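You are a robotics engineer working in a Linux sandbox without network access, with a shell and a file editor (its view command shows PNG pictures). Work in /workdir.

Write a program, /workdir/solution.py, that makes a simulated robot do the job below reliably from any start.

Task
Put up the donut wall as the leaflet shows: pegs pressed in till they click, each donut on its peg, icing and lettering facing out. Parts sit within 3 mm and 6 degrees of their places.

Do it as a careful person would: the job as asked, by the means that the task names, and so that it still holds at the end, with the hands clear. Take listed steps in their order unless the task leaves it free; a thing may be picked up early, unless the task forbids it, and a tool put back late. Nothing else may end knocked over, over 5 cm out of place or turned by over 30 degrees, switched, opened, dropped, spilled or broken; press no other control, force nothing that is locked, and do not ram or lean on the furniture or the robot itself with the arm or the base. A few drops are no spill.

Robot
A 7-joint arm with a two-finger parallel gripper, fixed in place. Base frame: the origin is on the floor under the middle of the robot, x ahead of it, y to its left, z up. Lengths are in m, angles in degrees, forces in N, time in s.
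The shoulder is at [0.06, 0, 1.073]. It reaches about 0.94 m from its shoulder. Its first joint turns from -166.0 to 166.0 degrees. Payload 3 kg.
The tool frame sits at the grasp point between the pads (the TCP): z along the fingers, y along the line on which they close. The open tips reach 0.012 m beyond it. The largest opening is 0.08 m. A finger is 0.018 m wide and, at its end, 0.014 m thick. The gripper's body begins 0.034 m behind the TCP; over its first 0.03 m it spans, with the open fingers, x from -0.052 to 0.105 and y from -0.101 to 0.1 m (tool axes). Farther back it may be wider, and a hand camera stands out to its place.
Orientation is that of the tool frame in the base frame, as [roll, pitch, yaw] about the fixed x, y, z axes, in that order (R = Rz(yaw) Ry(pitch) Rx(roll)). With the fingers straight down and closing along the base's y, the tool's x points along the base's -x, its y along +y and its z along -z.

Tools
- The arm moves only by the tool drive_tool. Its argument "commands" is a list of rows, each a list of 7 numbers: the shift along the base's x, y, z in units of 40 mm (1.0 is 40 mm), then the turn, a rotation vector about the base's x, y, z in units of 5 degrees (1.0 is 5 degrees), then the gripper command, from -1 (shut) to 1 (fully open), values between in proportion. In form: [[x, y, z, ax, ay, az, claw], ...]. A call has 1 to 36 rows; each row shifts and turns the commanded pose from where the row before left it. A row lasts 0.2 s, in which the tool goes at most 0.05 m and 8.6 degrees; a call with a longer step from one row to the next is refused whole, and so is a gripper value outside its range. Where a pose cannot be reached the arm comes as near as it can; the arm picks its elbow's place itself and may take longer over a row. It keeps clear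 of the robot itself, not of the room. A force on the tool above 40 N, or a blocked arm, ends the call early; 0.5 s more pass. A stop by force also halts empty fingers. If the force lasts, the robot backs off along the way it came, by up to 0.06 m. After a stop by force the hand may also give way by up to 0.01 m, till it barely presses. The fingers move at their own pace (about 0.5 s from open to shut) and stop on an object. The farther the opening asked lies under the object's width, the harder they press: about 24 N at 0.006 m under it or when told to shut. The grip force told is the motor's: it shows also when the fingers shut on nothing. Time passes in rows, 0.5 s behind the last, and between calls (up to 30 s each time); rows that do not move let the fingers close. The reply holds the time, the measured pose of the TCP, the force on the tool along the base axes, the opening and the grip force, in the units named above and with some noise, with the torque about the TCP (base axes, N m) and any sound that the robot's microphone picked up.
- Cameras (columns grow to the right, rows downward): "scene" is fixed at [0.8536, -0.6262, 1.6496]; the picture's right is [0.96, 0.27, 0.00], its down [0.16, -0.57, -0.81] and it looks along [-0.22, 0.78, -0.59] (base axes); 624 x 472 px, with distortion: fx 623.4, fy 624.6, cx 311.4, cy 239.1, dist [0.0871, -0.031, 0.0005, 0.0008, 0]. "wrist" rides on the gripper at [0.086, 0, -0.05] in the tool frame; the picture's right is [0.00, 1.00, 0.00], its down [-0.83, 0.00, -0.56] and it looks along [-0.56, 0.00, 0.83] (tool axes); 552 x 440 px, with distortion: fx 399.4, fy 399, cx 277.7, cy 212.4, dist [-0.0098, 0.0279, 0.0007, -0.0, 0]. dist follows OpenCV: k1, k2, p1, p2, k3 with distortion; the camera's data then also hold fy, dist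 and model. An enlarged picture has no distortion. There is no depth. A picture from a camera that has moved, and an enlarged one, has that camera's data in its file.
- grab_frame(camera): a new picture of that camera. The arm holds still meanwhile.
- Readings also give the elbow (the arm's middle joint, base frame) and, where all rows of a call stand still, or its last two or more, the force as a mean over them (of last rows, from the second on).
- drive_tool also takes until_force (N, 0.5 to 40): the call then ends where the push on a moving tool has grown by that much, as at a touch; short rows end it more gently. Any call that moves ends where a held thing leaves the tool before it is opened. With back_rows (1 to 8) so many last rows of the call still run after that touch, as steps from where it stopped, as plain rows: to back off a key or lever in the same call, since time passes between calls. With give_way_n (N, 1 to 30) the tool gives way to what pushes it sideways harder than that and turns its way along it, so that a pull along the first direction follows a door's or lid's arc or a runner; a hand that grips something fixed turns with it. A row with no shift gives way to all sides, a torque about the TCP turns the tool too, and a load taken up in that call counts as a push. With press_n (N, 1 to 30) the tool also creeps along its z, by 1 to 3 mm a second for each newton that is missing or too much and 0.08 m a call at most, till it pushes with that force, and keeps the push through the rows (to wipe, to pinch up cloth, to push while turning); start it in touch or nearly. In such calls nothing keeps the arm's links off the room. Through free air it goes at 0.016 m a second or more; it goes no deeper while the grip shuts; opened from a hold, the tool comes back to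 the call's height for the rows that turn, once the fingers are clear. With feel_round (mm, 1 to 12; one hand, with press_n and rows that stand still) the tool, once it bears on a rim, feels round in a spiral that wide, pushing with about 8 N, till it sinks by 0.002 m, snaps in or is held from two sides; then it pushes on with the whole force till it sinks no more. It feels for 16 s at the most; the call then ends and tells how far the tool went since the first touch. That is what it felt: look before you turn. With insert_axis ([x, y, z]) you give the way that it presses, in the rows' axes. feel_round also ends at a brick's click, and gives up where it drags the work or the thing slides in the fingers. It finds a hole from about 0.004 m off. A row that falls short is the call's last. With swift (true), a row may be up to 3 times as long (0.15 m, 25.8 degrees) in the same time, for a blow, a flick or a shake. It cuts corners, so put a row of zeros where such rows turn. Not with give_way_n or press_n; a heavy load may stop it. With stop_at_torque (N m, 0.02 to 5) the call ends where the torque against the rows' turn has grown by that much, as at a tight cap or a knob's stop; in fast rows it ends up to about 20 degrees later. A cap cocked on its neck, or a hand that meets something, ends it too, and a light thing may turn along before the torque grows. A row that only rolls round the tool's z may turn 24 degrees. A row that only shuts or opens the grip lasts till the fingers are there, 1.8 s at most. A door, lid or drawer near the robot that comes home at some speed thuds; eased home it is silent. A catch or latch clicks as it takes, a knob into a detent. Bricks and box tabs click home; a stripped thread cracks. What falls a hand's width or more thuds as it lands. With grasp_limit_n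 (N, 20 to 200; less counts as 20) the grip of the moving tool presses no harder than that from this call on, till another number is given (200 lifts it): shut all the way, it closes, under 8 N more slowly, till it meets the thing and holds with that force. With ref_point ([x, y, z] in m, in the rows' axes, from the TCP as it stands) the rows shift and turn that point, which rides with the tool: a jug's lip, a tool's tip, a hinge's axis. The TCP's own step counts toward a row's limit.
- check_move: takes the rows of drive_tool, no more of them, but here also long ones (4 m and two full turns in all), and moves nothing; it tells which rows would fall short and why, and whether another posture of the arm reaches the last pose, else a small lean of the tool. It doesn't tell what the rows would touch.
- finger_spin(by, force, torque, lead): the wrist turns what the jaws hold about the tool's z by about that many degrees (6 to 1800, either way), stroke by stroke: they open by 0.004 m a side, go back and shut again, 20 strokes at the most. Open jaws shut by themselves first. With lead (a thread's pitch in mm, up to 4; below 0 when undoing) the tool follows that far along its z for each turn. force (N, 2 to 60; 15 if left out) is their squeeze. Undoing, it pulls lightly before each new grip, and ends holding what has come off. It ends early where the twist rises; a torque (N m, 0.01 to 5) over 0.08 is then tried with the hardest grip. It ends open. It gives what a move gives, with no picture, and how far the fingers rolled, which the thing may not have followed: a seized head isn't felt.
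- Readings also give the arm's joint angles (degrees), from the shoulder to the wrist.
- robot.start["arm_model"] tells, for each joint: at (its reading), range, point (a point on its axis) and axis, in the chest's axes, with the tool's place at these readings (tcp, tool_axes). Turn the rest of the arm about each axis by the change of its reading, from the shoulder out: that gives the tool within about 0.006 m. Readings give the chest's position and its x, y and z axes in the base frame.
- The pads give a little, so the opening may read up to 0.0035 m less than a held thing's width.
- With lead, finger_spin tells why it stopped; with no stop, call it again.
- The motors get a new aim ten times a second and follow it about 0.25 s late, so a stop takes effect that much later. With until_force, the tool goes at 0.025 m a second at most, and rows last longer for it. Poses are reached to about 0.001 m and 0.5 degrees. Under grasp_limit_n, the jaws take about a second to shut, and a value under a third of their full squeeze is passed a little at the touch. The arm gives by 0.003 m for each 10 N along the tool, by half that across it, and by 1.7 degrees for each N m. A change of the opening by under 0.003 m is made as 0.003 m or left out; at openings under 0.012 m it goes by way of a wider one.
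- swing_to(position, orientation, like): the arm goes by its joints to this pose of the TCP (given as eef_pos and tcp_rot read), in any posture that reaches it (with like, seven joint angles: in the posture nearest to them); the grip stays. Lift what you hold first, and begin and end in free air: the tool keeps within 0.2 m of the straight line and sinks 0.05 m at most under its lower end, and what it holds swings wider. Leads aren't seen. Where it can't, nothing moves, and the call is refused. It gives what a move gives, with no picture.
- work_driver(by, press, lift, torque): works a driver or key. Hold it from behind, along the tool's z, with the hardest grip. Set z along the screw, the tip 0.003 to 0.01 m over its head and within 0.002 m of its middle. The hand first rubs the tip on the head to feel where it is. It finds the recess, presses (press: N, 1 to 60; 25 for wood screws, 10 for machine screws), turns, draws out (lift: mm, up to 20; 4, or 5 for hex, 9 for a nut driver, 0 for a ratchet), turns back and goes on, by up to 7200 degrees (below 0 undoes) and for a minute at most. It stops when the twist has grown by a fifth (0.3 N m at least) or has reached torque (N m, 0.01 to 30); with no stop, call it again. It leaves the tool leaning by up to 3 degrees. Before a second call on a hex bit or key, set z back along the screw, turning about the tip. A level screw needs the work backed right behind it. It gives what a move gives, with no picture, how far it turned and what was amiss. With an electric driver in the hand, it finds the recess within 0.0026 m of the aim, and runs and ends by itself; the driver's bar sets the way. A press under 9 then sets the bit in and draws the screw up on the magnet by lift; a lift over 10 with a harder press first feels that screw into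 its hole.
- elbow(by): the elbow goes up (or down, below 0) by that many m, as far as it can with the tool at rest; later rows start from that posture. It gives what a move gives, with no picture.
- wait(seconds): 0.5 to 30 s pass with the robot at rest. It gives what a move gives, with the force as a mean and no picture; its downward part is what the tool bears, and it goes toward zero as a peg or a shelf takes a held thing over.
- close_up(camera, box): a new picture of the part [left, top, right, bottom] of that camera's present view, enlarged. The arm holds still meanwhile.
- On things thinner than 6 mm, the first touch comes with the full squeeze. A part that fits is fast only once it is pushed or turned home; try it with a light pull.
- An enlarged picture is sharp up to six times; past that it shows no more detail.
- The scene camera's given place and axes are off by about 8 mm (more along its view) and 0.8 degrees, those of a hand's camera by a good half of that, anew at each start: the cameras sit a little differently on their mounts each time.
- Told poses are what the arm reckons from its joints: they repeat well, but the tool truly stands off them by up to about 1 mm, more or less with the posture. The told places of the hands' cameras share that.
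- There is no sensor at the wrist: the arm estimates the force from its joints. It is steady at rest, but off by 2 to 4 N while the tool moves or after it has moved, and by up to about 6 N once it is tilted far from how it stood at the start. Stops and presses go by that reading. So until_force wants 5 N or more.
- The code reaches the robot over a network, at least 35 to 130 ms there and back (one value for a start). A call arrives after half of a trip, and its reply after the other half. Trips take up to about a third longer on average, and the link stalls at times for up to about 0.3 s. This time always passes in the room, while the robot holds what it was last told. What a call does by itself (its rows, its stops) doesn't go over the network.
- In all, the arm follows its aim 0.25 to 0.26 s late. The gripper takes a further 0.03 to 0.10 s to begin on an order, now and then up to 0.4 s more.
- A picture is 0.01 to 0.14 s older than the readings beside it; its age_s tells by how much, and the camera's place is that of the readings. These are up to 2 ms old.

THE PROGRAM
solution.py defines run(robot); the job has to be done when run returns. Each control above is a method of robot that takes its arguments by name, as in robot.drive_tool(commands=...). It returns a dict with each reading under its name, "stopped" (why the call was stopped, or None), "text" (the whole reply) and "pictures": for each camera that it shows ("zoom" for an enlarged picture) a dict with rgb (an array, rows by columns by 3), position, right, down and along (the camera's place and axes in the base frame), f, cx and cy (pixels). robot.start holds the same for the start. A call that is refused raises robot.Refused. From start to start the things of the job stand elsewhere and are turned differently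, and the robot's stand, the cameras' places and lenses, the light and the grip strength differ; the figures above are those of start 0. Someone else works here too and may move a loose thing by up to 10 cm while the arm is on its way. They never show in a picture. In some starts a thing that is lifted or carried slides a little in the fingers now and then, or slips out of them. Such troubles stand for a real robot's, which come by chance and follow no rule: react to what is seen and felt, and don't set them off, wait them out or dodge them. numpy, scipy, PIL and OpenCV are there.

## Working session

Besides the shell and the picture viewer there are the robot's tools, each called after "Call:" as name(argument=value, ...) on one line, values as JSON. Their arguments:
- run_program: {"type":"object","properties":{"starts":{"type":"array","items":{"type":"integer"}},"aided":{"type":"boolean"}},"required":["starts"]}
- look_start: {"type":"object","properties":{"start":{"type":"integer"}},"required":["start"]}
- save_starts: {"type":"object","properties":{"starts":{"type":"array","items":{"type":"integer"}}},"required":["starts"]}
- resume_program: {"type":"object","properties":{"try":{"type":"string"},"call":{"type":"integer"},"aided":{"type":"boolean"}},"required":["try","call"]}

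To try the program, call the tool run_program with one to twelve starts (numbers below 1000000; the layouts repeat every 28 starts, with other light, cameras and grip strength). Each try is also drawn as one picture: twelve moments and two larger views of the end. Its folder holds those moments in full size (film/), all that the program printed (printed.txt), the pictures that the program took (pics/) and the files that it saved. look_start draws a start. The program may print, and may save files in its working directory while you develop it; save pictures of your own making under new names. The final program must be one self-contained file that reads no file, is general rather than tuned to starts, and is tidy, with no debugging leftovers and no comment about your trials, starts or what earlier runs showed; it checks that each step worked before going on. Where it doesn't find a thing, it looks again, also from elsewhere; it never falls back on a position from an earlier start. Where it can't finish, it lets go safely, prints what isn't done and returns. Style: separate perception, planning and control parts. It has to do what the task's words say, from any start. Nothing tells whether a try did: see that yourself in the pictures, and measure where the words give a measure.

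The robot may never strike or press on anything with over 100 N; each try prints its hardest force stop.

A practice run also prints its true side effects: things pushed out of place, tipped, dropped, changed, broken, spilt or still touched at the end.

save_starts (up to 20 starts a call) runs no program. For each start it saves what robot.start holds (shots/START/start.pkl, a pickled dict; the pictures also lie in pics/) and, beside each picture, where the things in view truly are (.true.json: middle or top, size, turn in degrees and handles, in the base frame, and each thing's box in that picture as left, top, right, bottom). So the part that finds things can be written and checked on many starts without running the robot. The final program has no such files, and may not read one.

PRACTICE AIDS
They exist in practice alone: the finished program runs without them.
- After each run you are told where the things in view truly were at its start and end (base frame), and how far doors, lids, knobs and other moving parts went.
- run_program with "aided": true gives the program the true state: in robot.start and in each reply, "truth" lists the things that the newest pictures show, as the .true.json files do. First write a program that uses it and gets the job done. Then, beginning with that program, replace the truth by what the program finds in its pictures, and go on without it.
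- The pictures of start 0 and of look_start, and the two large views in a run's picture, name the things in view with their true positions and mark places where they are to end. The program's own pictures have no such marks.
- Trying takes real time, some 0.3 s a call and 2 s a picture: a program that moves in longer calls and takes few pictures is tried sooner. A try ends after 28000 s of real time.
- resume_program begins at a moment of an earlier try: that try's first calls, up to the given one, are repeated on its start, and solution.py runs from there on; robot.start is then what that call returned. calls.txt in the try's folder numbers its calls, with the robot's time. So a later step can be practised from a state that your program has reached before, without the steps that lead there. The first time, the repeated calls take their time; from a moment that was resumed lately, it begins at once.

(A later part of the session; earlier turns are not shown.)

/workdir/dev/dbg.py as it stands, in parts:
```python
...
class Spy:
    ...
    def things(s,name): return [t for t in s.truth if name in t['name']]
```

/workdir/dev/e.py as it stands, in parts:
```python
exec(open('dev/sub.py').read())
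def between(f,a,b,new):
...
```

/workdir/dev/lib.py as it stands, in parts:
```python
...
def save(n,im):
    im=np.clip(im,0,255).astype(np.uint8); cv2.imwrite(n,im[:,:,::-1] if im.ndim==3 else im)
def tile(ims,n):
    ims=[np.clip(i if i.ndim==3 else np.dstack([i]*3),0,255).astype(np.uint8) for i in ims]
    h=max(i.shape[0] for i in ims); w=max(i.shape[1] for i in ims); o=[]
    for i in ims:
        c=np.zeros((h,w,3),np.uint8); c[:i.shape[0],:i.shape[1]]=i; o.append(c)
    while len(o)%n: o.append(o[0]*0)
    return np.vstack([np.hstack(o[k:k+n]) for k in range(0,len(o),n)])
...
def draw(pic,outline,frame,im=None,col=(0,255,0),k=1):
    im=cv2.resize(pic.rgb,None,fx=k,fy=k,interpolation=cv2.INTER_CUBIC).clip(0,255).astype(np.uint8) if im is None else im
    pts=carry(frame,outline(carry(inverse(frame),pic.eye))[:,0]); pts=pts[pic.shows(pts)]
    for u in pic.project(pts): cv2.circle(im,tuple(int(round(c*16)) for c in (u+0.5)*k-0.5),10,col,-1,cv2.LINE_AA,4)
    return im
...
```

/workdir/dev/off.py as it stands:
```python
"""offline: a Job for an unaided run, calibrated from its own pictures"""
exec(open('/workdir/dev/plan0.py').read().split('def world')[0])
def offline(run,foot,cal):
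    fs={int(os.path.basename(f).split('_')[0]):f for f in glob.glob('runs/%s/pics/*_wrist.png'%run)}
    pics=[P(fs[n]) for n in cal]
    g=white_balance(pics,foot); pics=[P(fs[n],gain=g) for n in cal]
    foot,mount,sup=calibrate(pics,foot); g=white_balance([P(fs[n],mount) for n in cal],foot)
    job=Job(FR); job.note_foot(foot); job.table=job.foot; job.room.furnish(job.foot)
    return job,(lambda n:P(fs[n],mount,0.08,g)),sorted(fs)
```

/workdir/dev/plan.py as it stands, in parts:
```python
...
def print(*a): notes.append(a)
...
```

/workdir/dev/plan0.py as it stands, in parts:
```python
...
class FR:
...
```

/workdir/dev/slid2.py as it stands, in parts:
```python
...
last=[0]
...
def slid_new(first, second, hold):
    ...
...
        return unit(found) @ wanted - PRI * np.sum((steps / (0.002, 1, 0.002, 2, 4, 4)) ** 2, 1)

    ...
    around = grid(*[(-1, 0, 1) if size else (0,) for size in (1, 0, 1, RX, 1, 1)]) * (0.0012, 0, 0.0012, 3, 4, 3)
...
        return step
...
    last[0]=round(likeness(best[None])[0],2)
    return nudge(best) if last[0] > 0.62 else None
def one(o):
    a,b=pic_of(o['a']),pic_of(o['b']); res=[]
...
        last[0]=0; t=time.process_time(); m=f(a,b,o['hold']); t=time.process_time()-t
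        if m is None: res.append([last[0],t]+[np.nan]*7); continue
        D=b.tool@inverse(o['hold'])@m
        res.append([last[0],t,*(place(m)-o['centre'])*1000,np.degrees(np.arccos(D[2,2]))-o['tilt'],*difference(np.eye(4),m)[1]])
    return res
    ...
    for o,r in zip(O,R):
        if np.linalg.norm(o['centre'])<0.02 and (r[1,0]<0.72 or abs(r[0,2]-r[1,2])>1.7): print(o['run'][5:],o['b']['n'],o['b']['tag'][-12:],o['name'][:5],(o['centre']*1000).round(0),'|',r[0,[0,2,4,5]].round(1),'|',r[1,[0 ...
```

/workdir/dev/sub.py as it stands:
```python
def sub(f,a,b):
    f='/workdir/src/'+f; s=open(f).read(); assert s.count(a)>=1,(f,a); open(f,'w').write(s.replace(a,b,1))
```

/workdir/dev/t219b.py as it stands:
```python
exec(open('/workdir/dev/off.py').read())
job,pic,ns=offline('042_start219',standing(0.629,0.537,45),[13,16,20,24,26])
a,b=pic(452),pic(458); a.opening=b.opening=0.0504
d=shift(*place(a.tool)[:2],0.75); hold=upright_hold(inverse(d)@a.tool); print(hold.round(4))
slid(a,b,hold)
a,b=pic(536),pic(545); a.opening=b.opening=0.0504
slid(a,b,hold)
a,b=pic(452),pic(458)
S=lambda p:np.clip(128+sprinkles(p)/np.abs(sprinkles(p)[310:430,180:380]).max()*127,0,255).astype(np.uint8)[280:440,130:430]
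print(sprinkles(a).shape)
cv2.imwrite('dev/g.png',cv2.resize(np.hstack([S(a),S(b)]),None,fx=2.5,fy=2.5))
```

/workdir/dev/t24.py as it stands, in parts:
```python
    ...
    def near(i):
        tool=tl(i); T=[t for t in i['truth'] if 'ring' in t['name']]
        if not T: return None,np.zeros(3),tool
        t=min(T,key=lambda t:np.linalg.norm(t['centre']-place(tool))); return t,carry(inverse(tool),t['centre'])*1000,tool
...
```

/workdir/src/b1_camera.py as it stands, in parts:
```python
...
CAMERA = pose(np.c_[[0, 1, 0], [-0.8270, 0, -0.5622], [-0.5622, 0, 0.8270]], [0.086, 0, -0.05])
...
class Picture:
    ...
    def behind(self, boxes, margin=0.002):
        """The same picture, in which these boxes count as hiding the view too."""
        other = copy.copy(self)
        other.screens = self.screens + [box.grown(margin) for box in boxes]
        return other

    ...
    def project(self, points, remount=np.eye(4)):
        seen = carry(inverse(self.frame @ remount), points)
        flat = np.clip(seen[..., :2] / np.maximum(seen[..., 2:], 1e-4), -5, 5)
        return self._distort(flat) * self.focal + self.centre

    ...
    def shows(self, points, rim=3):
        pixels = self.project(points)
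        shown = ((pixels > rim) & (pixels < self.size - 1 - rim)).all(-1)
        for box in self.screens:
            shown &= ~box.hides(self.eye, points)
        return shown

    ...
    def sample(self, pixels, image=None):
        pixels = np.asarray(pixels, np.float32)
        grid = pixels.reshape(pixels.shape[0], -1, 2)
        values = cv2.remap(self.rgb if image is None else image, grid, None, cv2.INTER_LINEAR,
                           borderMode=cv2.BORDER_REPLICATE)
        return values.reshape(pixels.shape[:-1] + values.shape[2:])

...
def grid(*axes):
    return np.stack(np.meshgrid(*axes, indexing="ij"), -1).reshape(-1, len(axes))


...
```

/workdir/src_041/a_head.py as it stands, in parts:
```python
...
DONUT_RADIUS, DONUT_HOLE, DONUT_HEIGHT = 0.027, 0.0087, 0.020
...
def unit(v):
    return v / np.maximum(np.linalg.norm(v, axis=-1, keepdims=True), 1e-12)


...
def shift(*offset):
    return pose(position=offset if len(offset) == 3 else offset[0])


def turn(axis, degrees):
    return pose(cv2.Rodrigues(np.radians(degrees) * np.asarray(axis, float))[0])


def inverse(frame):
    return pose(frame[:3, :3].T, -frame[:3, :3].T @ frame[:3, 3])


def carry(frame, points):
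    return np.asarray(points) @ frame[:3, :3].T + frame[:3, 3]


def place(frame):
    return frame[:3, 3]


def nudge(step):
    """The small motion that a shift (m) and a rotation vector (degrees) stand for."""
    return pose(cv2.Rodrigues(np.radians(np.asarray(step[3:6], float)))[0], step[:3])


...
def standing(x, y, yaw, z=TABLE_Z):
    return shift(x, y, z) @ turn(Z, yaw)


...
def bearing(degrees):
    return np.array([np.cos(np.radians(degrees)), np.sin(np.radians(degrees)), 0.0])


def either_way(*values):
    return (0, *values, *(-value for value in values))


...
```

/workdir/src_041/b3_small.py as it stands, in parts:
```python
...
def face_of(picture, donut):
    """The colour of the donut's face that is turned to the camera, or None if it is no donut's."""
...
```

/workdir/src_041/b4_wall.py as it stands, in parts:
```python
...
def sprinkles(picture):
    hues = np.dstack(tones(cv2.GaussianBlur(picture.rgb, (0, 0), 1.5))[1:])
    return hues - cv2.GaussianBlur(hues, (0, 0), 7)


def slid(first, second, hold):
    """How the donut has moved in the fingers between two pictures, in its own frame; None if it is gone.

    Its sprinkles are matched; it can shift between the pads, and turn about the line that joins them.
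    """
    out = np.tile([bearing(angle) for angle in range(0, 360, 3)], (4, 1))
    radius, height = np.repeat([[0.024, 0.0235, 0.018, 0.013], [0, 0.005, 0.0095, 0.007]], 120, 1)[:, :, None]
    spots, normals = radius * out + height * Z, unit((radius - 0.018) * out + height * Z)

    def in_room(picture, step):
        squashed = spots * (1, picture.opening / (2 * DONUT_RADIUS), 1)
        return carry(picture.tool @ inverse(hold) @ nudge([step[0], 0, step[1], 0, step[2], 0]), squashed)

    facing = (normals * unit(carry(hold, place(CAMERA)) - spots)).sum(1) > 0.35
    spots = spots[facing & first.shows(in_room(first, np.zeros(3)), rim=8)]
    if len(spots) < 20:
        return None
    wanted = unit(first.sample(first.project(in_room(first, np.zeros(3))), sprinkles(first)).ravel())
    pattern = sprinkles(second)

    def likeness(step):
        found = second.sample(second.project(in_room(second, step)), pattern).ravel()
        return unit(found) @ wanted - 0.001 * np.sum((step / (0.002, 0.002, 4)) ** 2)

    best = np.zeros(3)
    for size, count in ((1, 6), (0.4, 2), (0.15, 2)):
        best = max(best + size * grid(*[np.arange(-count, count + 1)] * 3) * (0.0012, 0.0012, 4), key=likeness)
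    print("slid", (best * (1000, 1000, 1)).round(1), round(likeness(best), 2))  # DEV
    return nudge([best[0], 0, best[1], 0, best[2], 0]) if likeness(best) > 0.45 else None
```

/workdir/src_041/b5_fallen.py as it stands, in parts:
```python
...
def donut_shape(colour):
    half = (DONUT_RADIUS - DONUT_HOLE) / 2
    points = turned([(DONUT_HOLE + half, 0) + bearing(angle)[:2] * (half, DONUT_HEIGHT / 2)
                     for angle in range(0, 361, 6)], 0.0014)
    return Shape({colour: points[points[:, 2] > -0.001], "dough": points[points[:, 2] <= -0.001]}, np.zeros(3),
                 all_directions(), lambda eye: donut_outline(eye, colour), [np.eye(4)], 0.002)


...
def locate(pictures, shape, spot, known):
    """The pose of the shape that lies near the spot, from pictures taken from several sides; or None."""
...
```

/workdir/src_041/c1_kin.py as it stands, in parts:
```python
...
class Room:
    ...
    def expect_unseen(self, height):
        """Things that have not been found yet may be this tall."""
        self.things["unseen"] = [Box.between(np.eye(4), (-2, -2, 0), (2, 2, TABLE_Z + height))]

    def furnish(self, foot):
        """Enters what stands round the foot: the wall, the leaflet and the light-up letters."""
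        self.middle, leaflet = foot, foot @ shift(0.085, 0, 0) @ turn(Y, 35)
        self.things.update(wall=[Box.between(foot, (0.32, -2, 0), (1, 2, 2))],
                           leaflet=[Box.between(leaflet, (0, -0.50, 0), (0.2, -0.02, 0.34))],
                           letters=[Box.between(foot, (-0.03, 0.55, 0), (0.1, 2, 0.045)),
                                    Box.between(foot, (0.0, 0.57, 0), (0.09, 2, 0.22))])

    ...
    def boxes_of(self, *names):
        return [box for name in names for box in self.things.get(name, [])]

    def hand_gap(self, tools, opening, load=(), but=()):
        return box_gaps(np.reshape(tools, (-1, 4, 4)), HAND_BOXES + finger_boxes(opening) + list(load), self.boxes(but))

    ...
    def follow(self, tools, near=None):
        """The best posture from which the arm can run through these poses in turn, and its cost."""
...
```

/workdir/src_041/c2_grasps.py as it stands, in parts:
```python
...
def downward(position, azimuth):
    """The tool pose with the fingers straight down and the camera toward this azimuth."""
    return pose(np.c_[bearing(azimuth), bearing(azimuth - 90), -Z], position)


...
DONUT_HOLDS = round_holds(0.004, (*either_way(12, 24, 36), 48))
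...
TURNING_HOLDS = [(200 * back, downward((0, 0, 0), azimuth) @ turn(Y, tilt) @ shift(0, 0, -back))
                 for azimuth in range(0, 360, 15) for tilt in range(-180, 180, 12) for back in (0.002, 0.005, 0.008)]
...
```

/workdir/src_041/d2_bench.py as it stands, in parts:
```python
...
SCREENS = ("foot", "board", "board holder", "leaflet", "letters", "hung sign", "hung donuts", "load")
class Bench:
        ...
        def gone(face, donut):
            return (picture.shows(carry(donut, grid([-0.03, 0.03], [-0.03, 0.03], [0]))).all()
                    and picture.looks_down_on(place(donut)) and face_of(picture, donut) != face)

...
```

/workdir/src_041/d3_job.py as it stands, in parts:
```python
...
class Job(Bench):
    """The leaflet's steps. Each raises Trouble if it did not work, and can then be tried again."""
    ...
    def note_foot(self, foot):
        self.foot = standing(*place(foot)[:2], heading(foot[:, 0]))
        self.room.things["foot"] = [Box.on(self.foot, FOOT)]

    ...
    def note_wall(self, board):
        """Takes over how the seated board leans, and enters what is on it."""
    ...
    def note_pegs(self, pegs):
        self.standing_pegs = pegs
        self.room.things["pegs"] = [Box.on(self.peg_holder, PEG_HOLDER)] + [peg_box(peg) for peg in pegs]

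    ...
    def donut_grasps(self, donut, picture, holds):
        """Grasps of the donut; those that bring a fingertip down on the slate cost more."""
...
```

```bash
cd /workdir && python - <<'EOF'
s=open('dev/slid2.py').read()
old=s[s.index("    steps = steps[np.argsort(-likeness(steps))[:6]]"):s.index("    last[0]=round(likeness")]
new='''    def climb(step):
        for size in (0.7, 0.35, 0.15):
            while (near := step + size * around)[best := np.argmax(likeness(near))] is not None and around[best].any():
                step = near[best]
        return step
    steps = np.array([climb(step) for step in (still[0], *steps[np.argsort(-likeness(steps))[:5]])])
    best = steps[np.argmax(likeness(steps))]
'''
s=s.replace(old,new).replace("if last[0] > 0.0","if last[0] > 0.62")
s=s.replace("(min(r[:,0])<0.72 or np.nanmax(np.abs(r[:,2]))>2.5)","(r[1,0]<0.72 or abs(r[0,2]-r[1,2])>1.7)")
open('dev/slid2.py','w').write(s)
EOF
export OMP_NUM_THREADS=1 OPENBLAS_NUM_THREADS=1; RX=1 timeout 280 python dev/slid2.py; RX=0 timeout 280 python dev/slid2.py | sed -n 4,6p
```

```text
old time 0.22 likeness pct [0.3674 0.4448 0.647  0.81   0.94  ] none 13
  err sd [1.386  1.4975 1.2159 1.5794] mean [-0.5818 -0.0928  0.8466  0.1367] p99 [4.0002 4.52   4.1477 6.6513] max [ 7.3784  6.2978  6.4709 15.8822]
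  gone likeness [0.33 0.33 0.34 0.34 0.34 0.34 0.35 0.36 0.36 0.38 0.44 0.47]
new time 0.3 likeness pct [0.587  0.7448 0.81   0.86   0.95  ] none 7
  err sd [1.2772 1.498  1.0685 0.9308] mean [-0.5406 -0.0949  0.8412  0.1719] p99 [4.1113 4.5173 3.0345 3.3356] max [6.0218 6.2978 3.8214 8.3156]
  gone likeness [0.44 0.45 0.45 0.46 0.46 0.46 0.47 0.48 0.49 0.54 0.55 0.58]
023_start36 379 _drive>_note pink  [  0.   1. -11.] | [ 0.6 -1.8  4.5 12.1] | [ 0.66 -1.59  3.24  8.32] [1. 8. 0.]
023_start37 459 elease_donut white [ 1.  1. -2.] | [ 0.9 -2.1 -0.2 -1.5] | [ 0.98 -0.2   0.86 -0.28] [-0.  2.  0.]
023_start37 566 hang_donut brown [ 0.  2. -1.] | [0.4 nan nan nan] | [0.6 nan nan nan] [nan nan nan]
023_start39 606 elease_donut brown [ 2. -1. -1.] | [0.2 nan nan nan] | [0.42  nan  nan  nan] [nan nan nan]
024_start47 814 elease_donut white [-1.  0. -1.] | [ 0.8 -1.9  0.6 -0. ] | [ 0.91 -0.16  1.56  0.79] [ 0. -1.  1.]
025_start32 1055 elease_donut brown [ 0.  0. -1.] | [0.4 nan nan nan] | [0.37  nan  nan  nan] [nan nan nan]
025_start41 1276 elease_donut brown [ 2. -2.  4.] | [0.4 nan nan nan] | [ 0.66 -4.55  0.57 -0.34] [ 2. 10.  8.]
025_start53 623 elease_donut white [ 0. -3. -3.] | [ 0.8  4.   6.5 -4.9] | [0.99 0.69 1.49 2.87] [ 0. -3.  7.]
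025_start53 625 elease_donut white [ 0. -3. -3.] | [ 0.8  3.1  6.  -5.1] | [0.99 1.29 2.62 1.27] [ 0. -1.  5.]
026_start25 398 elease_donut white [-6.  3. -3.] | [ 0.6 -1.4 -2.1 15.8] | [ 0.81 -4.88  1.57 -1.71] [-1. -2.  4.]
026_start25 401 elease_donut white [-6.  2. -2.] | [ 0.6 -2.4 -2.5 15.9] | [ 0.81 -6.02  1.15 -1.86] [-1. -2.  4.]
026_start25 432 hang_donut pink  [ 1.  1. -3.] | [0.8 1.  4.5 1.2] | [ 0.98 -1.55  2.76  1.4 ] [ 0. -1.  3.]
026_start25 435 elease_donut pink  [ 0.  2. -3.] | [0.8 1.5 4.2 0.5] | [ 0.97 -1.16  2.39  0.65] [ 0. -1.  3.]
026_start40 270 hang_donut brown [ 2.  2. -2.] | [ 0.9 -1.7  1.4  0. ] | [ 0.91 -3.59  0.88 -1.98] [1. 1. 1.]
026_start45 321 hang_donut white [-1.  1. -2.] | [ 0.5 -3.  -0.9 -2. ] | [ 0.97  0.6   0.51 -0.35] [-0.  0.  4.]
027_start43 429 hang_donut white [-9.  1. -2.] | [0.7 6.6 2.6 9.8] | [0.82 3.4  2.34 5.98] [ 2. -7. 17.]
027_start51 346 hang_donut white [ 0.  1. -1.] | [ 0.9 -1.2  1.1  0.5] | [ 0.94  0.86  1.64 -0.09] [ 1.  0. -0.]
027_start51 349 elease_donut white [ 0.  1. -1.] | [ 0.8 -1.2  1.3 -0.9] | [ 0.8   2.46  1.93 -0.27] [-0.  0. -1.]
027_start59 351 hang_donut white [-0.  1. -3.] | [ 1.  -5.7  1.2 -0.4] | [ 0.98 -1.22  1.75  0.21] [-0. -1.  0.]
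027_start59 354 elease_donut white [-5.  1. -1.] | [0.2 nan nan nan] | [0.31  nan  nan  nan] [nan nan nan]
027_start60 450 elease_donut brown [ 2.  0. -2.] | [ 0.5 -1.3  0.7  5.4] | [0.55  nan  nan  nan] [nan nan nan]
027_start60 454 elease_donut brown [ 2.  0. -3.] | [0.4 nan nan nan] | [0.49  nan  nan  nan] [nan nan nan]
027_start61 422 hang_donut pink  [ 0.  2. -2.] | [0.6 0.1 1.2 1.1] | [ 0.96 -1.73  0.27 -0.68] [ 0.  0. -4.]
027_start61 428 elease_donut pink  [-0.  2. -3.] | [0.5 0.4 1.5 1.7] | [ 0.94 -1.43  0.61 -0.13] [ 0.  0. -4.]
039_start104 290 elease_donut brown [ 0. -1.  0.] | [0.4 nan nan nan] | [0.64 0.77 0.96 1.29] [-3. 17.  3.]
039_start111 528 hang_donut brown [ 0.  0. -4.] | [ 0.6 -7.4  2.1 -8.2] | [ 0.91 -1.08  2.31  2.63] [ 0. -3. -4.]
039_start131 243 elease_donut pink  [-3.  1. -0.] | [ 0.6 -2.5 -2.3 -4.6] | [ 0.92 -0.01 -1.17 -0.96] [ 0.  1. -4.]
039_start131 245 elease_donut pink  [-3.  0. -0.] | [ 0.6 -4.7 -2.2 -7.8] | [ 0.93 -1.2  -1.14 -1.39] [ 0.  2. -4.]
039_start131 334 hang_donut white [-10.   2.  -1.] | [0.4 nan nan nan] | [ 0.66  2.35  0.98 -0.83] [  2.  -1. -10.]
039_start131 371 hang_donut white [-2.  1. -1.] | [ 0.9 -3.  -0.9 -0.9] | [ 0.98 -0.86  0.27 -0.06] [-0. -1.  2.]
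039_start131 374 elease_donut white [-1.  1. -0.] | [ 0.9 -3.3 -1.3 -0.2] | [ 0.98 -1.23 -0.31  0.6 ] [-1. -1.  2.]
039_start134 236 hang_donut pink  [-0.  0. -2.] | [0.7 3.5 4.1 4.1] | [ 0.93 -0.82  1.24  2.36] [-1. -2.  5.]
039_start134 239 elease_donut pink  [ 1. -0. 12.] | [0.2 nan nan nan] | [0.25  nan  nan  nan] [nan nan nan]
039_start139 315 elease_donut white [-4. -2. -1.] | [ 0.9 -2.1 -2.2  2.9] | [ 0.95  3.44 -1.65  3.3 ] [ 0. -1. -1.]
new time 0.2 likeness pct [0.52   0.7096 0.8    0.86   0.95  ] none 9
  err sd [1.2594 1.4968 1.0839 0.9639] mean [-0.5645 -0.0923  0.843   0.1515] p99 [3.7733 4.5182 3.0264 3.4259] max [ 6.2905  6.2978  4.3164 11.8519]
  gone likeness [0.42 0.43 0.43 0.43 0.44 0.44 0.45 0.45 0.46 0.51 0.52 0.53]
```

```bash
cd /workdir && python - <<'EOF'
exec(open('dev/sub.py').read())
s=open('src/b4_wall.py').read()
i=s.index('def slid(')
s=s[:i]+'''def slid(first, second, hold):
    """How the donut has moved in the fingers between two pictures, in its own frame; None if it is gone.

    Its sprinkles are matched. A step is a roll about its own axis, which is of no account afterwards, a tilt
    about the line that joins the pads, and a shift between them along its x and z.
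    """
    out = np.tile([bearing(angle) for angle in range(0, 360, 3)], (4, 1))
    radius, height = np.repeat([[0.024, 0.0235, 0.018, 0.013], [0, 0.005, 0.0095, 0.007]], 120, 1)[:, :, None]
    spots, normals = radius * out + height * Z, unit((radius - 0.018) * out + height * Z)

    def in_room(picture, steps):
        turned = spots @ Rotation.from_euler("zy", steps[:, :2], degrees=True).as_matrix().swapaxes(1, 2)
        squashed = turned * (1, picture.opening / (2 * DONUT_RADIUS), 1)
        return carry(picture.tool @ inverse(hold), squashed + steps[:, None, 2:] @ np.array([X, Z]))

    still = np.zeros((1, 4))
    facing = (normals * unit(carry(hold, place(CAMERA)) - spots)).sum(1) > 0.35
    spots = spots[facing & first.shows(in_room(first, still)[0], rim=8)]
    if len(spots) < 20:
        return None
    wanted = unit(first.sample(first.project(in_room(first, still)), sprinkles(first)).ravel())
    pattern = sprinkles(second)

    def likeness(steps):
        found = second.sample(second.project(in_room(second, steps)), pattern).reshape(len(steps), -1)
        return unit(found) @ wanted - 0.001 * np.sum((steps / (4, 4, 0.002, 0.002)) ** 2, 1)

    def climb(step):
        for size in (0.7, 0.35, 0.15):
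            around = size * grid(*[either_way(1)] * 4) * (3, 4, 0.0012, 0.0012)
            while better := np.argmax(likeness(step + around)):
                step = step + around[better]
        return step

    steps = grid(np.r_[-4:5] * 4.0, np.r_[-3:4] * 8.0, np.r_[-8:9] * 0.0012, np.r_[-3:4] * 0.0024)
    steps = np.array([climb(step) for step in (*still, *steps[np.argsort(-likeness(steps))[:5]])])
    match, (_, tilt, x, z) = max(zip(likeness(steps), map(tuple, steps)))
    print("slid", np.round([x * 1000, z * 1000, tilt], 1), round(match, 2))  # DEV
    return nudge([x, 0, z, 0, tilt, 0]) if match > 0.58 else None
'''
open('src/b4_wall.py','w').write(s)
t=open('dev/slid2.py').read().replace("for f in (slid_old,slid_new):","for f in (slid_old,slid_old):")
open('dev/slid3.py','w').write(t)
EOF
export OMP_NUM_THREADS=1 OPENBLAS_NUM_THREADS=1; timeout 400 python dev/slid3.py | sed -n '1,3p;7,30p'; sed -i 's/^a,b=pic(452),pic(458)$/sys.exit()/' dev/t219b.py; python dev/t219b.py | tail -2
```

```text
old time 0.21 likeness pct [0.5148 0.7196 0.8    0.86   0.95  ] none 9
  err sd [1.2591 1.4968 1.0825 0.993 ] mean [-0.5616 -0.0923  0.8411  0.1615] p99 [3.7395 4.5182 3.0591 3.623 ] max [ 5.5105  6.2978  4.4384 11.8519]
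  gone likeness [0.42 0.43 0.43 0.43 0.44 0.45 0.45 0.46 0.47 0.53 0.53 0.57]
023_start36 379 _drive>_note pink  [  0.   1. -11.] | [ 0.6 -2.   4.3 11.9] | [ 0.65 -1.95  4.32 11.85] [ 0. 12.  0.]
023_start37 566 hang_donut brown [ 0.  2. -1.] | [0.5 nan nan nan] | [0.5 nan nan nan] [nan nan nan]
023_start39 606 elease_donut brown [ 2. -1. -1.] | [0.3 nan nan nan] | [0.33  nan  nan  nan] [nan nan nan]
025_start32 1055 elease_donut brown [ 0.  0. -1.] | [0.4 nan nan nan] | [0.37  nan  nan  nan] [nan nan nan]
025_start41 1276 elease_donut brown [ 2. -2.  4.] | [ 0.6 -5.5  0.5 -1.5] | [ 0.65 -5.51  0.45 -1.46] [ 0. 11.  0.]
027_start43 429 hang_donut white [-9.  1. -2.] | [ 0.7  1.3  4.4 -3.6] | [ 0.71  1.3   4.44 -3.6 ] [0. 3. 0.]
027_start59 354 elease_donut white [-5.  1. -1.] | [0.3 nan nan nan] | [0.28  nan  nan  nan] [nan nan nan]
027_start60 450 elease_donut brown [ 2.  0. -2.] | [0.5 nan nan nan] | [0.52  nan  nan  nan] [nan nan nan]
027_start60 454 elease_donut brown [ 2.  0. -3.] | [0.5 nan nan nan] | [0.49  nan  nan  nan] [nan nan nan]
039_start104 290 elease_donut brown [ 0. -1.  0.] | [0.5 nan nan nan] | [0.53  nan  nan  nan] [nan nan nan]
039_start131 334 hang_donut white [-10.   2.  -1.] | [0.6 nan nan nan] | [0.57  nan  nan  nan] [nan nan nan]
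039_start134 239 elease_donut pink  [ 1. -0. 12.] | [0.2 nan nan nan] | [0.23  nan  nan  nan] [nan nan nan]
slid [-1.3 -2.4  1.4] 0.6
slid [-0.5 -1.3  0. ] 0.99
```

```bash
cd /workdir && cat > dev/t113.py <<'EOF'
exec(open('/workdir/dev/off.py').read())
job,pic,ns=offline('041_start113',standing(0.629,0.467,45),[13,17,20,23,25])
job.board_up=job.sign_up=True; job.pegs_in=set(range(6)); job.donuts_on={0,1,2,3,4}; job.note_wall(job.seat); job.room.expect_unseen(0.022)
job.peg_holder=standing(0.394,0.457,47); job.note_pegs([])
pt=np.array([0.655,0.379,0.782]); known=job.room.boxes_of('hung pegs','hung donuts')
scr=lambda p:p.behind([b for n in SCREENS for b in job.room.things.get(n,[])],0.003)
print(carry(inverse(job.foot),pt))
close=[scr(pic(n)) for n in (506,513,519)]
d=locate(close,donut_shape('brown'),pt+(0.005,0.005,0),known); print(place(d),d[:3,2],face_of(close[0],d))
save('dev/g.png',tile([draw(p,donut_shape('brown').outline,d) for p in close],3))
opts=job.donut_grasps(d,close[0],TURNING_HOLDS+DONUT_HOLDS); print('turning',len(opts), sum(np.isfinite(job.room.follow(o.tools)[1]) for o in opts))
for o in opts[:30]: print(round(o.cost,1),(inverse(job.foot)@o.tools[1])[:3,2].round(2),(inverse(job.foot)@o.tools[1])[:3,0].round(2),job.room.follow(o.tools)[1])
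EOF
python dev/t113.py; sed -n 1,162p src/b5_fallen.py
```

```text
[-0.0437 -0.0799  0.042 ]
located [0.6552 0.3787 0.7805] [(np.float64(0.77), np.float64(0.44))]
[0.6552 0.3787 0.7805] [-0.0293 -0.0225 -0.9993] dough
turning 0 0


# ------------------------------------------------------------------------------------------------
# Perception: things that have fallen, and may lie in any way
# ------------------------------------------------------------------------------------------------
def is_white_icing(plan):
    """White like the marble, but near a red sprinkle."""
    specks = ndimage.white_tophat(cv2.GaussianBlur(plan.warm - plan.gold, (0, 0), 0.6), 5) > 8
    return (np.abs(plan.gold) < 12) & (plan.warm < 12) & (plan.light > 24) & ndimage.binary_dilation(specks, None, 4)


PAINTS = {"brass": lambda plan: ndimage.binary_fill_holes(is_brass(plan.warm, plan.gold)),
          "dough": lambda plan: (plan.gold > 12) & (plan.warm > 21),
          "pink": lambda plan: (plan.gold < -22) & (plan.warm > 12),
          "brown": lambda plan: (plan.gold < -8) & (plan.warm > 12),
          "white": is_white_icing,
          "cream": lambda plan: ndimage.binary_fill_holes(is_cream(plan))}

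# A thing's surface points for each of its paints, from its middle; that middle in its own frame; the
# attitudes to try; its outline; the poses in which it looks much the same; and the size of a cell.
Shape = collections.namedtuple("Shape", "surfaces middle attitudes outline twins cell")


def turned(profile, spacing):
    """Points on the surface that a line of (radius, z) sweeps round the z axis."""
    line = np.concatenate([np.linspace(a, b, 2 + int(np.linalg.norm(np.subtract(a, b)) / spacing))[1:]
                           for a, b in zip(profile, profile[1:])])
    return np.array([radius * bearing(angle) + z * Z for radius, z in line
                     for angle in np.linspace(0, 360, 1 + int(2 * np.pi * radius / spacing), endpoint=False)])


def all_directions(count=200):
    """Poses whose z axes are spread evenly over all directions."""
    return [along_axis(np.sqrt(1 - z * z) * bearing(137.508 * k) + z * Z, np.zeros(3))
            for k, z in enumerate(np.linspace(-1, 1, count))]


def lying_peg_outline(eye):
    side = unit(np.cross(Z, eye))
    tenon = [edge(HOLE_RADIUS * out - 0.002 * Z, HOLE_RADIUS * out - PEG_TENON * Z, -out, BRASS, 0.0015)
             for out in (-side, side)]
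    return np.concatenate([peg_outline(eye), *tenon])


@functools.cache
def peg_shape():
    middle = (PEG_BODY - PEG_TENON) / 2 * Z
    profile = [(0, -PEG_TENON), (0.003, -PEG_TENON), (0.004, -0.007), (0.004, 0), (PEG_RADIUS, 0),
               (PEG_RADIUS, PEG_BODY - 0.002), (0.004, PEG_BODY), (0, PEG_BODY)]
    return Shape({"brass": turned(profile, 0.0007) - middle}, middle, all_directions(), lying_peg_outline,
                 [np.eye(4), shift(2 * middle) @ turn(X, 180)], 0.001)


@functools.cache
def donut_shape(colour):
    half = (DONUT_RADIUS - DONUT_HOLE) / 2
    points = turned([(DONUT_HOLE + half, 0) + bearing(angle)[:2] * (half, DONUT_HEIGHT / 2)
                     for angle in range(0, 361, 6)], 0.0014)
    return Shape({colour: points[points[:, 2] > -0.001], "dough": points[points[:, 2] <= -0.001]}, np.zeros(3),
                 all_directions(), lambda eye: donut_outline(eye, colour), [np.eye(4)], 0.002)


@functools.cache
def sign_shape():
    points = Box(np.eye(4), SIGN).filled(0.002)
    attitudes = [turn(Z, yaw) @ turn(X, tilt) @ turn(Y, roll) for yaw in range(0, 180, 8)
                 for tilt, roll in [(90, 0)] + list(itertools.product(either_way(15), (0, 45, 90, 135)))]
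    return Shape({"cream": points[(np.abs(points) > SIGN / 2 - 1e-4).any(1)]}, SIGN[2] / 2 * Z, attitudes,
                 lambda eye: box_outline(SIGN, eye, None), [np.eye(4)], 0.003)


def painted(plan, picture, paints, known):
    """For each paint: 1 where the plan shows it, -1 where it shows none of them, 0 elsewhere and on known things."""
    beyond, clear = 2 * plan.points - picture.eye, plan.shown.copy()
    for box in known:
        clear &= ~box.grown(0.003).hides(picture.eye, beyond)
    masks = [ndimage.binary_closing(PAINTS[paint](plan)) for paint in paints]
    bare = ~ndimage.binary_closing(np.any(masks, 0), iterations=2)
    return [np.float32(clear & mask) - (clear & bare) for mask in masks]


def patches(picture, shape, known, foot):
    """The places on the table or the foot that show a good deal of one of the shape's paints, the likeliest first."""
    plan, found = Plan(picture, ground(picture, TABLE_Z + 0.037), 0.45, 0.002), []
    area = sum(len(points) for points in shape.surfaces.values()) * shape.cell ** 2 / 8
    for layer in painted(plan, picture, shape.surfaces, known):
        labels, _ = ndimage.label(ndimage.binary_opening((layer > 0) & picture.looks_down_on(plan.points)))
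        for label, size in enumerate(np.bincount(labels.ravel()) * plan.cell ** 2 / area):
            if label and 0.12 < size < 3:
                pixel = picture.project(plan.points[labels == label].mean(0))
                low, high = (picture.at_height(pixel, TABLE_Z + height) for height in (0.015, FOOT[2] + 0.012))
                found.append((abs(np.log(size)), high if foot.holds(high - 0.02 * Z, -0.005) else low))
    return [spot for _, spot in sorted(found, key=lambda item: item[0])]


class Sighting:
    """What a picture shows of a shape's paints round a spot, drawn on the plane there that faces the camera."""

    def __init__(self, picture, shape, spot, margin, known=()):
        self.points = np.concatenate(list(shape.surfaces.values()))
        self.paints = np.repeat(np.arange(len(shape.surfaces)), [len(points) for points in shape.surfaces.values()])
        self.half = int(1.4 * np.linalg.norm(self.points, axis=1).max() / shape.cell)
        self.plan = Plan(picture, along_axis(picture.eye - spot, spot), (self.half + 0.5) * shape.cell + margin,
                         shape.cell)
        self.layers = painted(self.plan, picture, shape.surfaces, known)
        self.distance = np.linalg.norm(picture.eye - spot)

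    def cells(self, points, limit):
        """Where points, given from the spot, fall in a square of cells that reaches so far; and their depths."""
        local = points @ self.plan.frame[:3, :3]
        flat = local[:, :2] * self.distance / (self.distance - local[:, 2:]) / self.plan.cell
        return (np.round(flat).astype(int).clip(-limit, limit) + limit).T, local[:, 2]

    def agreement(self, attitude):
        """For each shift of the shape so turned, the area with the right paint less that without; and its own area."""
        cells, depths = self.cells(self.points @ attitude[:3, :3].T, self.half)
        stencil, order = np.full((2 * self.half + 1,) * 2, -1), np.argsort(depths)
        stencil[tuple(cells[:, order])] = self.paints[order]
        return (sum(cv2.matchTemplate(layer, np.float32(stencil == paint), cv2.TM_CCORR)
                    for paint, layer in enumerate(self.layers)),
                np.sum(stencil >= 0))


def likeness(pictures, shape, thing, known=()):
    """From -1 to 1, how well the pictures' colours agree with the shape at this pose."""
    sums = [Sighting(picture, shape, carry(thing, shape.middle), 0, known).agreement(thing) for picture in pictures]
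    return sum(score.item() for score, _ in sums) / sum(area for _, area in sums)


def lies_there(picture, shape, thing):
    """Whether the picture agrees with the shape at this pose, as far as it can tell without depth."""
    again, support, _ = fit([picture], shape.outline, thing, [0.003, 0.003, 0.003, 3, 3, 3], 0.004, swell=0.5)
    aside = np.linalg.norm(np.cross(place(again) - place(thing), unit(place(thing) - picture.eye)))
    print("lies there", round(support, 2), round(aside, 4), round(likeness([picture], shape, thing), 2))  # DEV
    return aside < 0.004 and support > (0.4 if likeness([picture], shape, thing) > 0.1 else 0.7)


def above_table(thing, shape):
    """The pose, raised if it has the shape reach into the table."""
    lowest = carry(thing, np.concatenate(list(shape.surfaces.values())) + shape.middle)[:, 2].min()
    return shift(0, 0, max(TABLE_Z - lowest, 0)) @ thing


def locate(pictures, shape, spot, known):
    """The pose of the shape that lies near the spot, from pictures taken from several sides; or None."""
    for margin in (0.045, 0.012):
        sightings = [Sighting(picture, shape, spot, margin, known) for picture in pictures]
        offsets = grid(*[np.linspace(-margin, margin, 41)] * 3)
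        offsets = offsets[offsets[:, 2] + spot[2] > TABLE_Z + 0.003]
        scores = [np.array([sighting.agreement(attitude)[0] for attitude in shape.attitudes]) for sighting in sightings]
        cells = [sighting.cells(offsets, score.shape[1] // 2)[0] for sighting, score in zip(sightings, scores)]
        likely = np.argsort(-sum(score.max(0)[tuple(at)] for score, at in zip(scores, cells)))[:2000]
        totals = sum(score[:, at[0, likely], at[1, likely]] for score, at in zip(scores, cells))
        attitude, offset = np.unravel_index(np.argmax(totals), totals.shape)
        spot = spot + offsets[likely[offset]]
    guess = shift(spot) @ shape.attitudes[attitude] @ shift(-shape.middle)
    fits = [fit(pictures, shape.outline, guess @ twin, [0.003, 0.003, 0.003, 8, 8, 8], 0.005, swell=0.5)[:2]
            for twin in shape.twins]
    thing, support = max(fits, key=lambda found: found[1] + likeness(pictures, shape, found[0], known))
    print("located", place(thing), [(round(s, 2), round(likeness(pictures, shape, t, known), 2)) for t, s in fits])  # DEV
    enough = 0.5 if likeness(pictures, shape, thing, known) > 0.2 else 0.85
    return above_table(thing, shape) if support > enough else None
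```

```bash
cd /workdir && cat > dev/t113b.py <<'EOF'
exec(open('/workdir/dev/plan0.py').read().split('def world')[0])
job=Job(FR); job.note_foot(standing(0.629,0.467,45)); job.table=job.foot; job.room.furnish(job.foot)
job.board_up=job.sign_up=True; job.pegs_in=set(range(6)); job.donuts_on={0,1,2,3,4}; job.note_wall(job.seat); job.room.expect_unseen(0.022)
room=job.room
for x,y in ((-0.0437,-0.08),(-0.037,-0.085),(-0.037,-0.04),(-0.037,0.0),(-0.05,0.0),(-0.06,0.0),(-0.037,0.12)):
    job.donuts_on={0,1,2,3,4,5}-{5 if y<-0.03 else 4 if y<0.04 else 3}; job.note_wall(job.seat)
    d=job.foot@shift(x,y,0.042)
    P_=grid(np.r_[-60:61:10],np.r_[-100:101:3],[0,0.003,0.006],[0.002,0.005,0.008,0.011],[0,180])
    T=np.array([d@downward((0,0,h),az)@turn(Y,t)@shift(0,0,-b)@turn(Z,r) for az,t,h,b,r in P_])
    g=np.min([room.hand_gap(T@shift(0,0,-0.06*s),0.066,but=('unseen',)) for s in (1,0.5,0.2,0)],0)
    print((x,y))
    for b in (0.002,0.005,0.008,0.011):
        k=np.flatnonzero(P_[:,3]==b); k=k[np.argsort(-g[k])[:3]]
        print('   ',[(P_[i].tolist(),round(g[i]*1000,1)) for i in k])
EOF
python dev/t113b.py | sed 's/np.float64//g'
```

```text
(-0.0437, -0.08)
    [([0.0, 80.0, 0.006, 0.002, 0.0], (3.9)), ([0.0, 77.0, 0.006, 0.002, 0.0], (3.5)), ([10.0, 77.0, 0.006, 0.002, 0.0], (3.4))]
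    [([10.0, 80.0, 0.006, 0.005, 0.0], (4.4)), ([0.0, 80.0, 0.006, 0.005, 0.0], (4.4)), ([10.0, 77.0, 0.006, 0.005, 0.0], (4.2))]
    [([10.0, 47.0, 0.006, 0.008, 180.0], (5.6)), ([0.0, 47.0, 0.006, 0.008, 180.0], (5.6)), ([0.0, 44.0, 0.006, 0.008, 180.0], (5.1))]
    [([0.0, 47.0, 0.006, 0.011, 180.0], (7.6)), ([10.0, 47.0, 0.006, 0.011, 180.0], (7.6)), ([0.0, 44.0, 0.006, 0.011, 180.0], (7.1))]
(-0.037, -0.085)
    [([0.0, 80.0, 0.006, 0.002, 0.0], (3.9)), ([0.0, 77.0, 0.006, 0.002, 0.0], (3.5)), ([-10.0, 77.0, 0.006, 0.002, 0.0], (2.7))]
    [([0.0, 80.0, 0.006, 0.005, 0.0], (4.4)), ([0.0, 77.0, 0.006, 0.005, 0.0], (4.2)), ([0.0, 74.0, 0.006, 0.005, 0.0], (4.0))]
    [([0.0, 80.0, 0.006, 0.008, 0.0], (5.0)), ([0.0, 77.0, 0.006, 0.008, 0.0], (4.9)), ([10.0, 74.0, 0.006, 0.008, 0.0], (4.8))]
    [([-10.0, 74.0, 0.006, 0.011, 0.0], (5.6)), ([20.0, 74.0, 0.006, 0.011, 0.0], (5.6)), ([0.0, 74.0, 0.006, 0.011, 0.0], (5.6))]
(-0.037, -0.04)
    [([10.0, 74.0, 0.006, 0.002, 0.0], (3.1)), ([10.0, 71.0, 0.006, 0.002, 0.0], (2.8)), ([10.0, 77.0, 0.006, 0.002, 0.0], (2.7))]
    [([10.0, 68.0, 0.006, 0.005, 0.0], (3.3)), ([10.0, 71.0, 0.006, 0.005, 0.0], (3.2)), ([10.0, 74.0, 0.006, 0.005, 0.0], (3.1))]
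    [([20.0, 77.0, 0.006, 0.008, 0.0], (4.0)), ([20.0, 74.0, 0.006, 0.008, 0.0], (3.9)), ([10.0, 68.0, 0.006, 0.008, 0.0], (3.3))]
    [([20.0, 74.0, 0.006, 0.011, 0.0], (5.6)), ([20.0, 77.0, 0.006, 0.011, 0.0], (4.7)), ([20.0, 71.0, 0.006, 0.011, 0.0], (3.8))]
(-0.037, 0.0)
    [([0.0, 80.0, 0.006, 0.002, 0.0], (3.9)), ([0.0, 77.0, 0.006, 0.002, 0.0], (3.5)), ([-10.0, 77.0, 0.006, 0.002, 0.0], (2.7))]
    [([0.0, 80.0, 0.006, 0.005, 0.0], (4.4)), ([0.0, 77.0, 0.006, 0.005, 0.0], (4.2)), ([0.0, 74.0, 0.006, 0.005, 0.0], (4.0))]
    [([0.0, 80.0, 0.006, 0.008, 0.0], (5.0)), ([0.0, 77.0, 0.006, 0.008, 0.0], (4.9)), ([0.0, 74.0, 0.006, 0.008, 0.0], (4.8))]
    [([10.0, 74.0, 0.006, 0.011, 0.0], (5.6)), ([-10.0, 74.0, 0.006, 0.011, 0.0], (5.6)), ([0.0, 74.0, 0.006, 0.011, 0.0], (5.6))]
(-0.05, 0.0)
    [([0.0, 80.0, 0.006, 0.002, 0.0], (3.9)), ([0.0, 77.0, 0.006, 0.002, 0.0], (3.5)), ([20.0, 74.0, 0.006, 0.002, 0.0], (3.2))]
    [([0.0, 80.0, 0.006, 0.005, 0.0], (4.4)), ([-10.0, 77.0, 0.006, 0.005, 0.0], (4.2)), ([0.0, 77.0, 0.006, 0.005, 0.0], (4.2))]
    [([0.0, 38.0, 0.006, 0.008, 180.0], (6.4)), ([0.0, 41.0, 0.006, 0.008, 180.0], (6.1)), ([0.0, 44.0, 0.006, 0.008, 180.0], (5.8))]
    [([0.0, 38.0, 0.006, 0.011, 180.0], (8.4)), ([0.0, 41.0, 0.006, 0.011, 180.0], (8.4)), ([0.0, 44.0, 0.006, 0.011, 180.0], (8.0))]
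(-0.06, 0.0)
    [([10.0, 80.0, 0.006, 0.002, 0.0], (3.9)), ([-10.0, 80.0, 0.006, 0.002, 0.0], (3.9)), ([0.0, 80.0, 0.006, 0.002, 0.0], (3.9))]
    [([0.0, 29.0, 0.006, 0.005, 180.0], (4.8)), ([0.0, 32.0, 0.006, 0.005, 180.0], (4.5)), ([10.0, 80.0, 0.006, 0.005, 0.0], (4.4))]
    [([0.0, 29.0, 0.006, 0.008, 180.0], (7.4)), ([0.0, 32.0, 0.006, 0.008, 180.0], (7.0)), ([0.0, 35.0, 0.006, 0.008, 180.0], (6.7))]
    [([0.0, 32.0, 0.006, 0.011, 180.0], (9.6)), ([0.0, 29.0, 0.006, 0.011, 180.0], (9.3)), ([0.0, 35.0, 0.006, 0.011, 180.0], (9.2))]
(-0.037, 0.12)
    [([0.0, 80.0, 0.006, 0.002, 0.0], (3.9)), ([-10.0, 77.0, 0.006, 0.002, 0.0], (3.5)), ([0.0, 77.0, 0.006, 0.002, 0.0], (3.5))]
    [([-10.0, 80.0, 0.006, 0.005, 0.0], (4.4)), ([0.0, 80.0, 0.006, 0.005, 0.0], (4.4)), ([-30.0, 35.0, 0.006, 0.005, 180.0], (4.2))]
    [([-30.0, 35.0, 0.006, 0.008, 180.0], (6.7)), ([-30.0, 38.0, 0.006, 0.008, 180.0], (6.4)), ([-40.0, 38.0, 0.006, 0.008, 180.0], (6.4))]
    [([-40.0, 38.0, 0.006, 0.011, 180.0], (8.7)), ([-30.0, 38.0, 0.006, 0.011, 180.0], (8.7)), ([-40.0, 41.0, 0.006, 0.011, 180.0], (8.4))]
```

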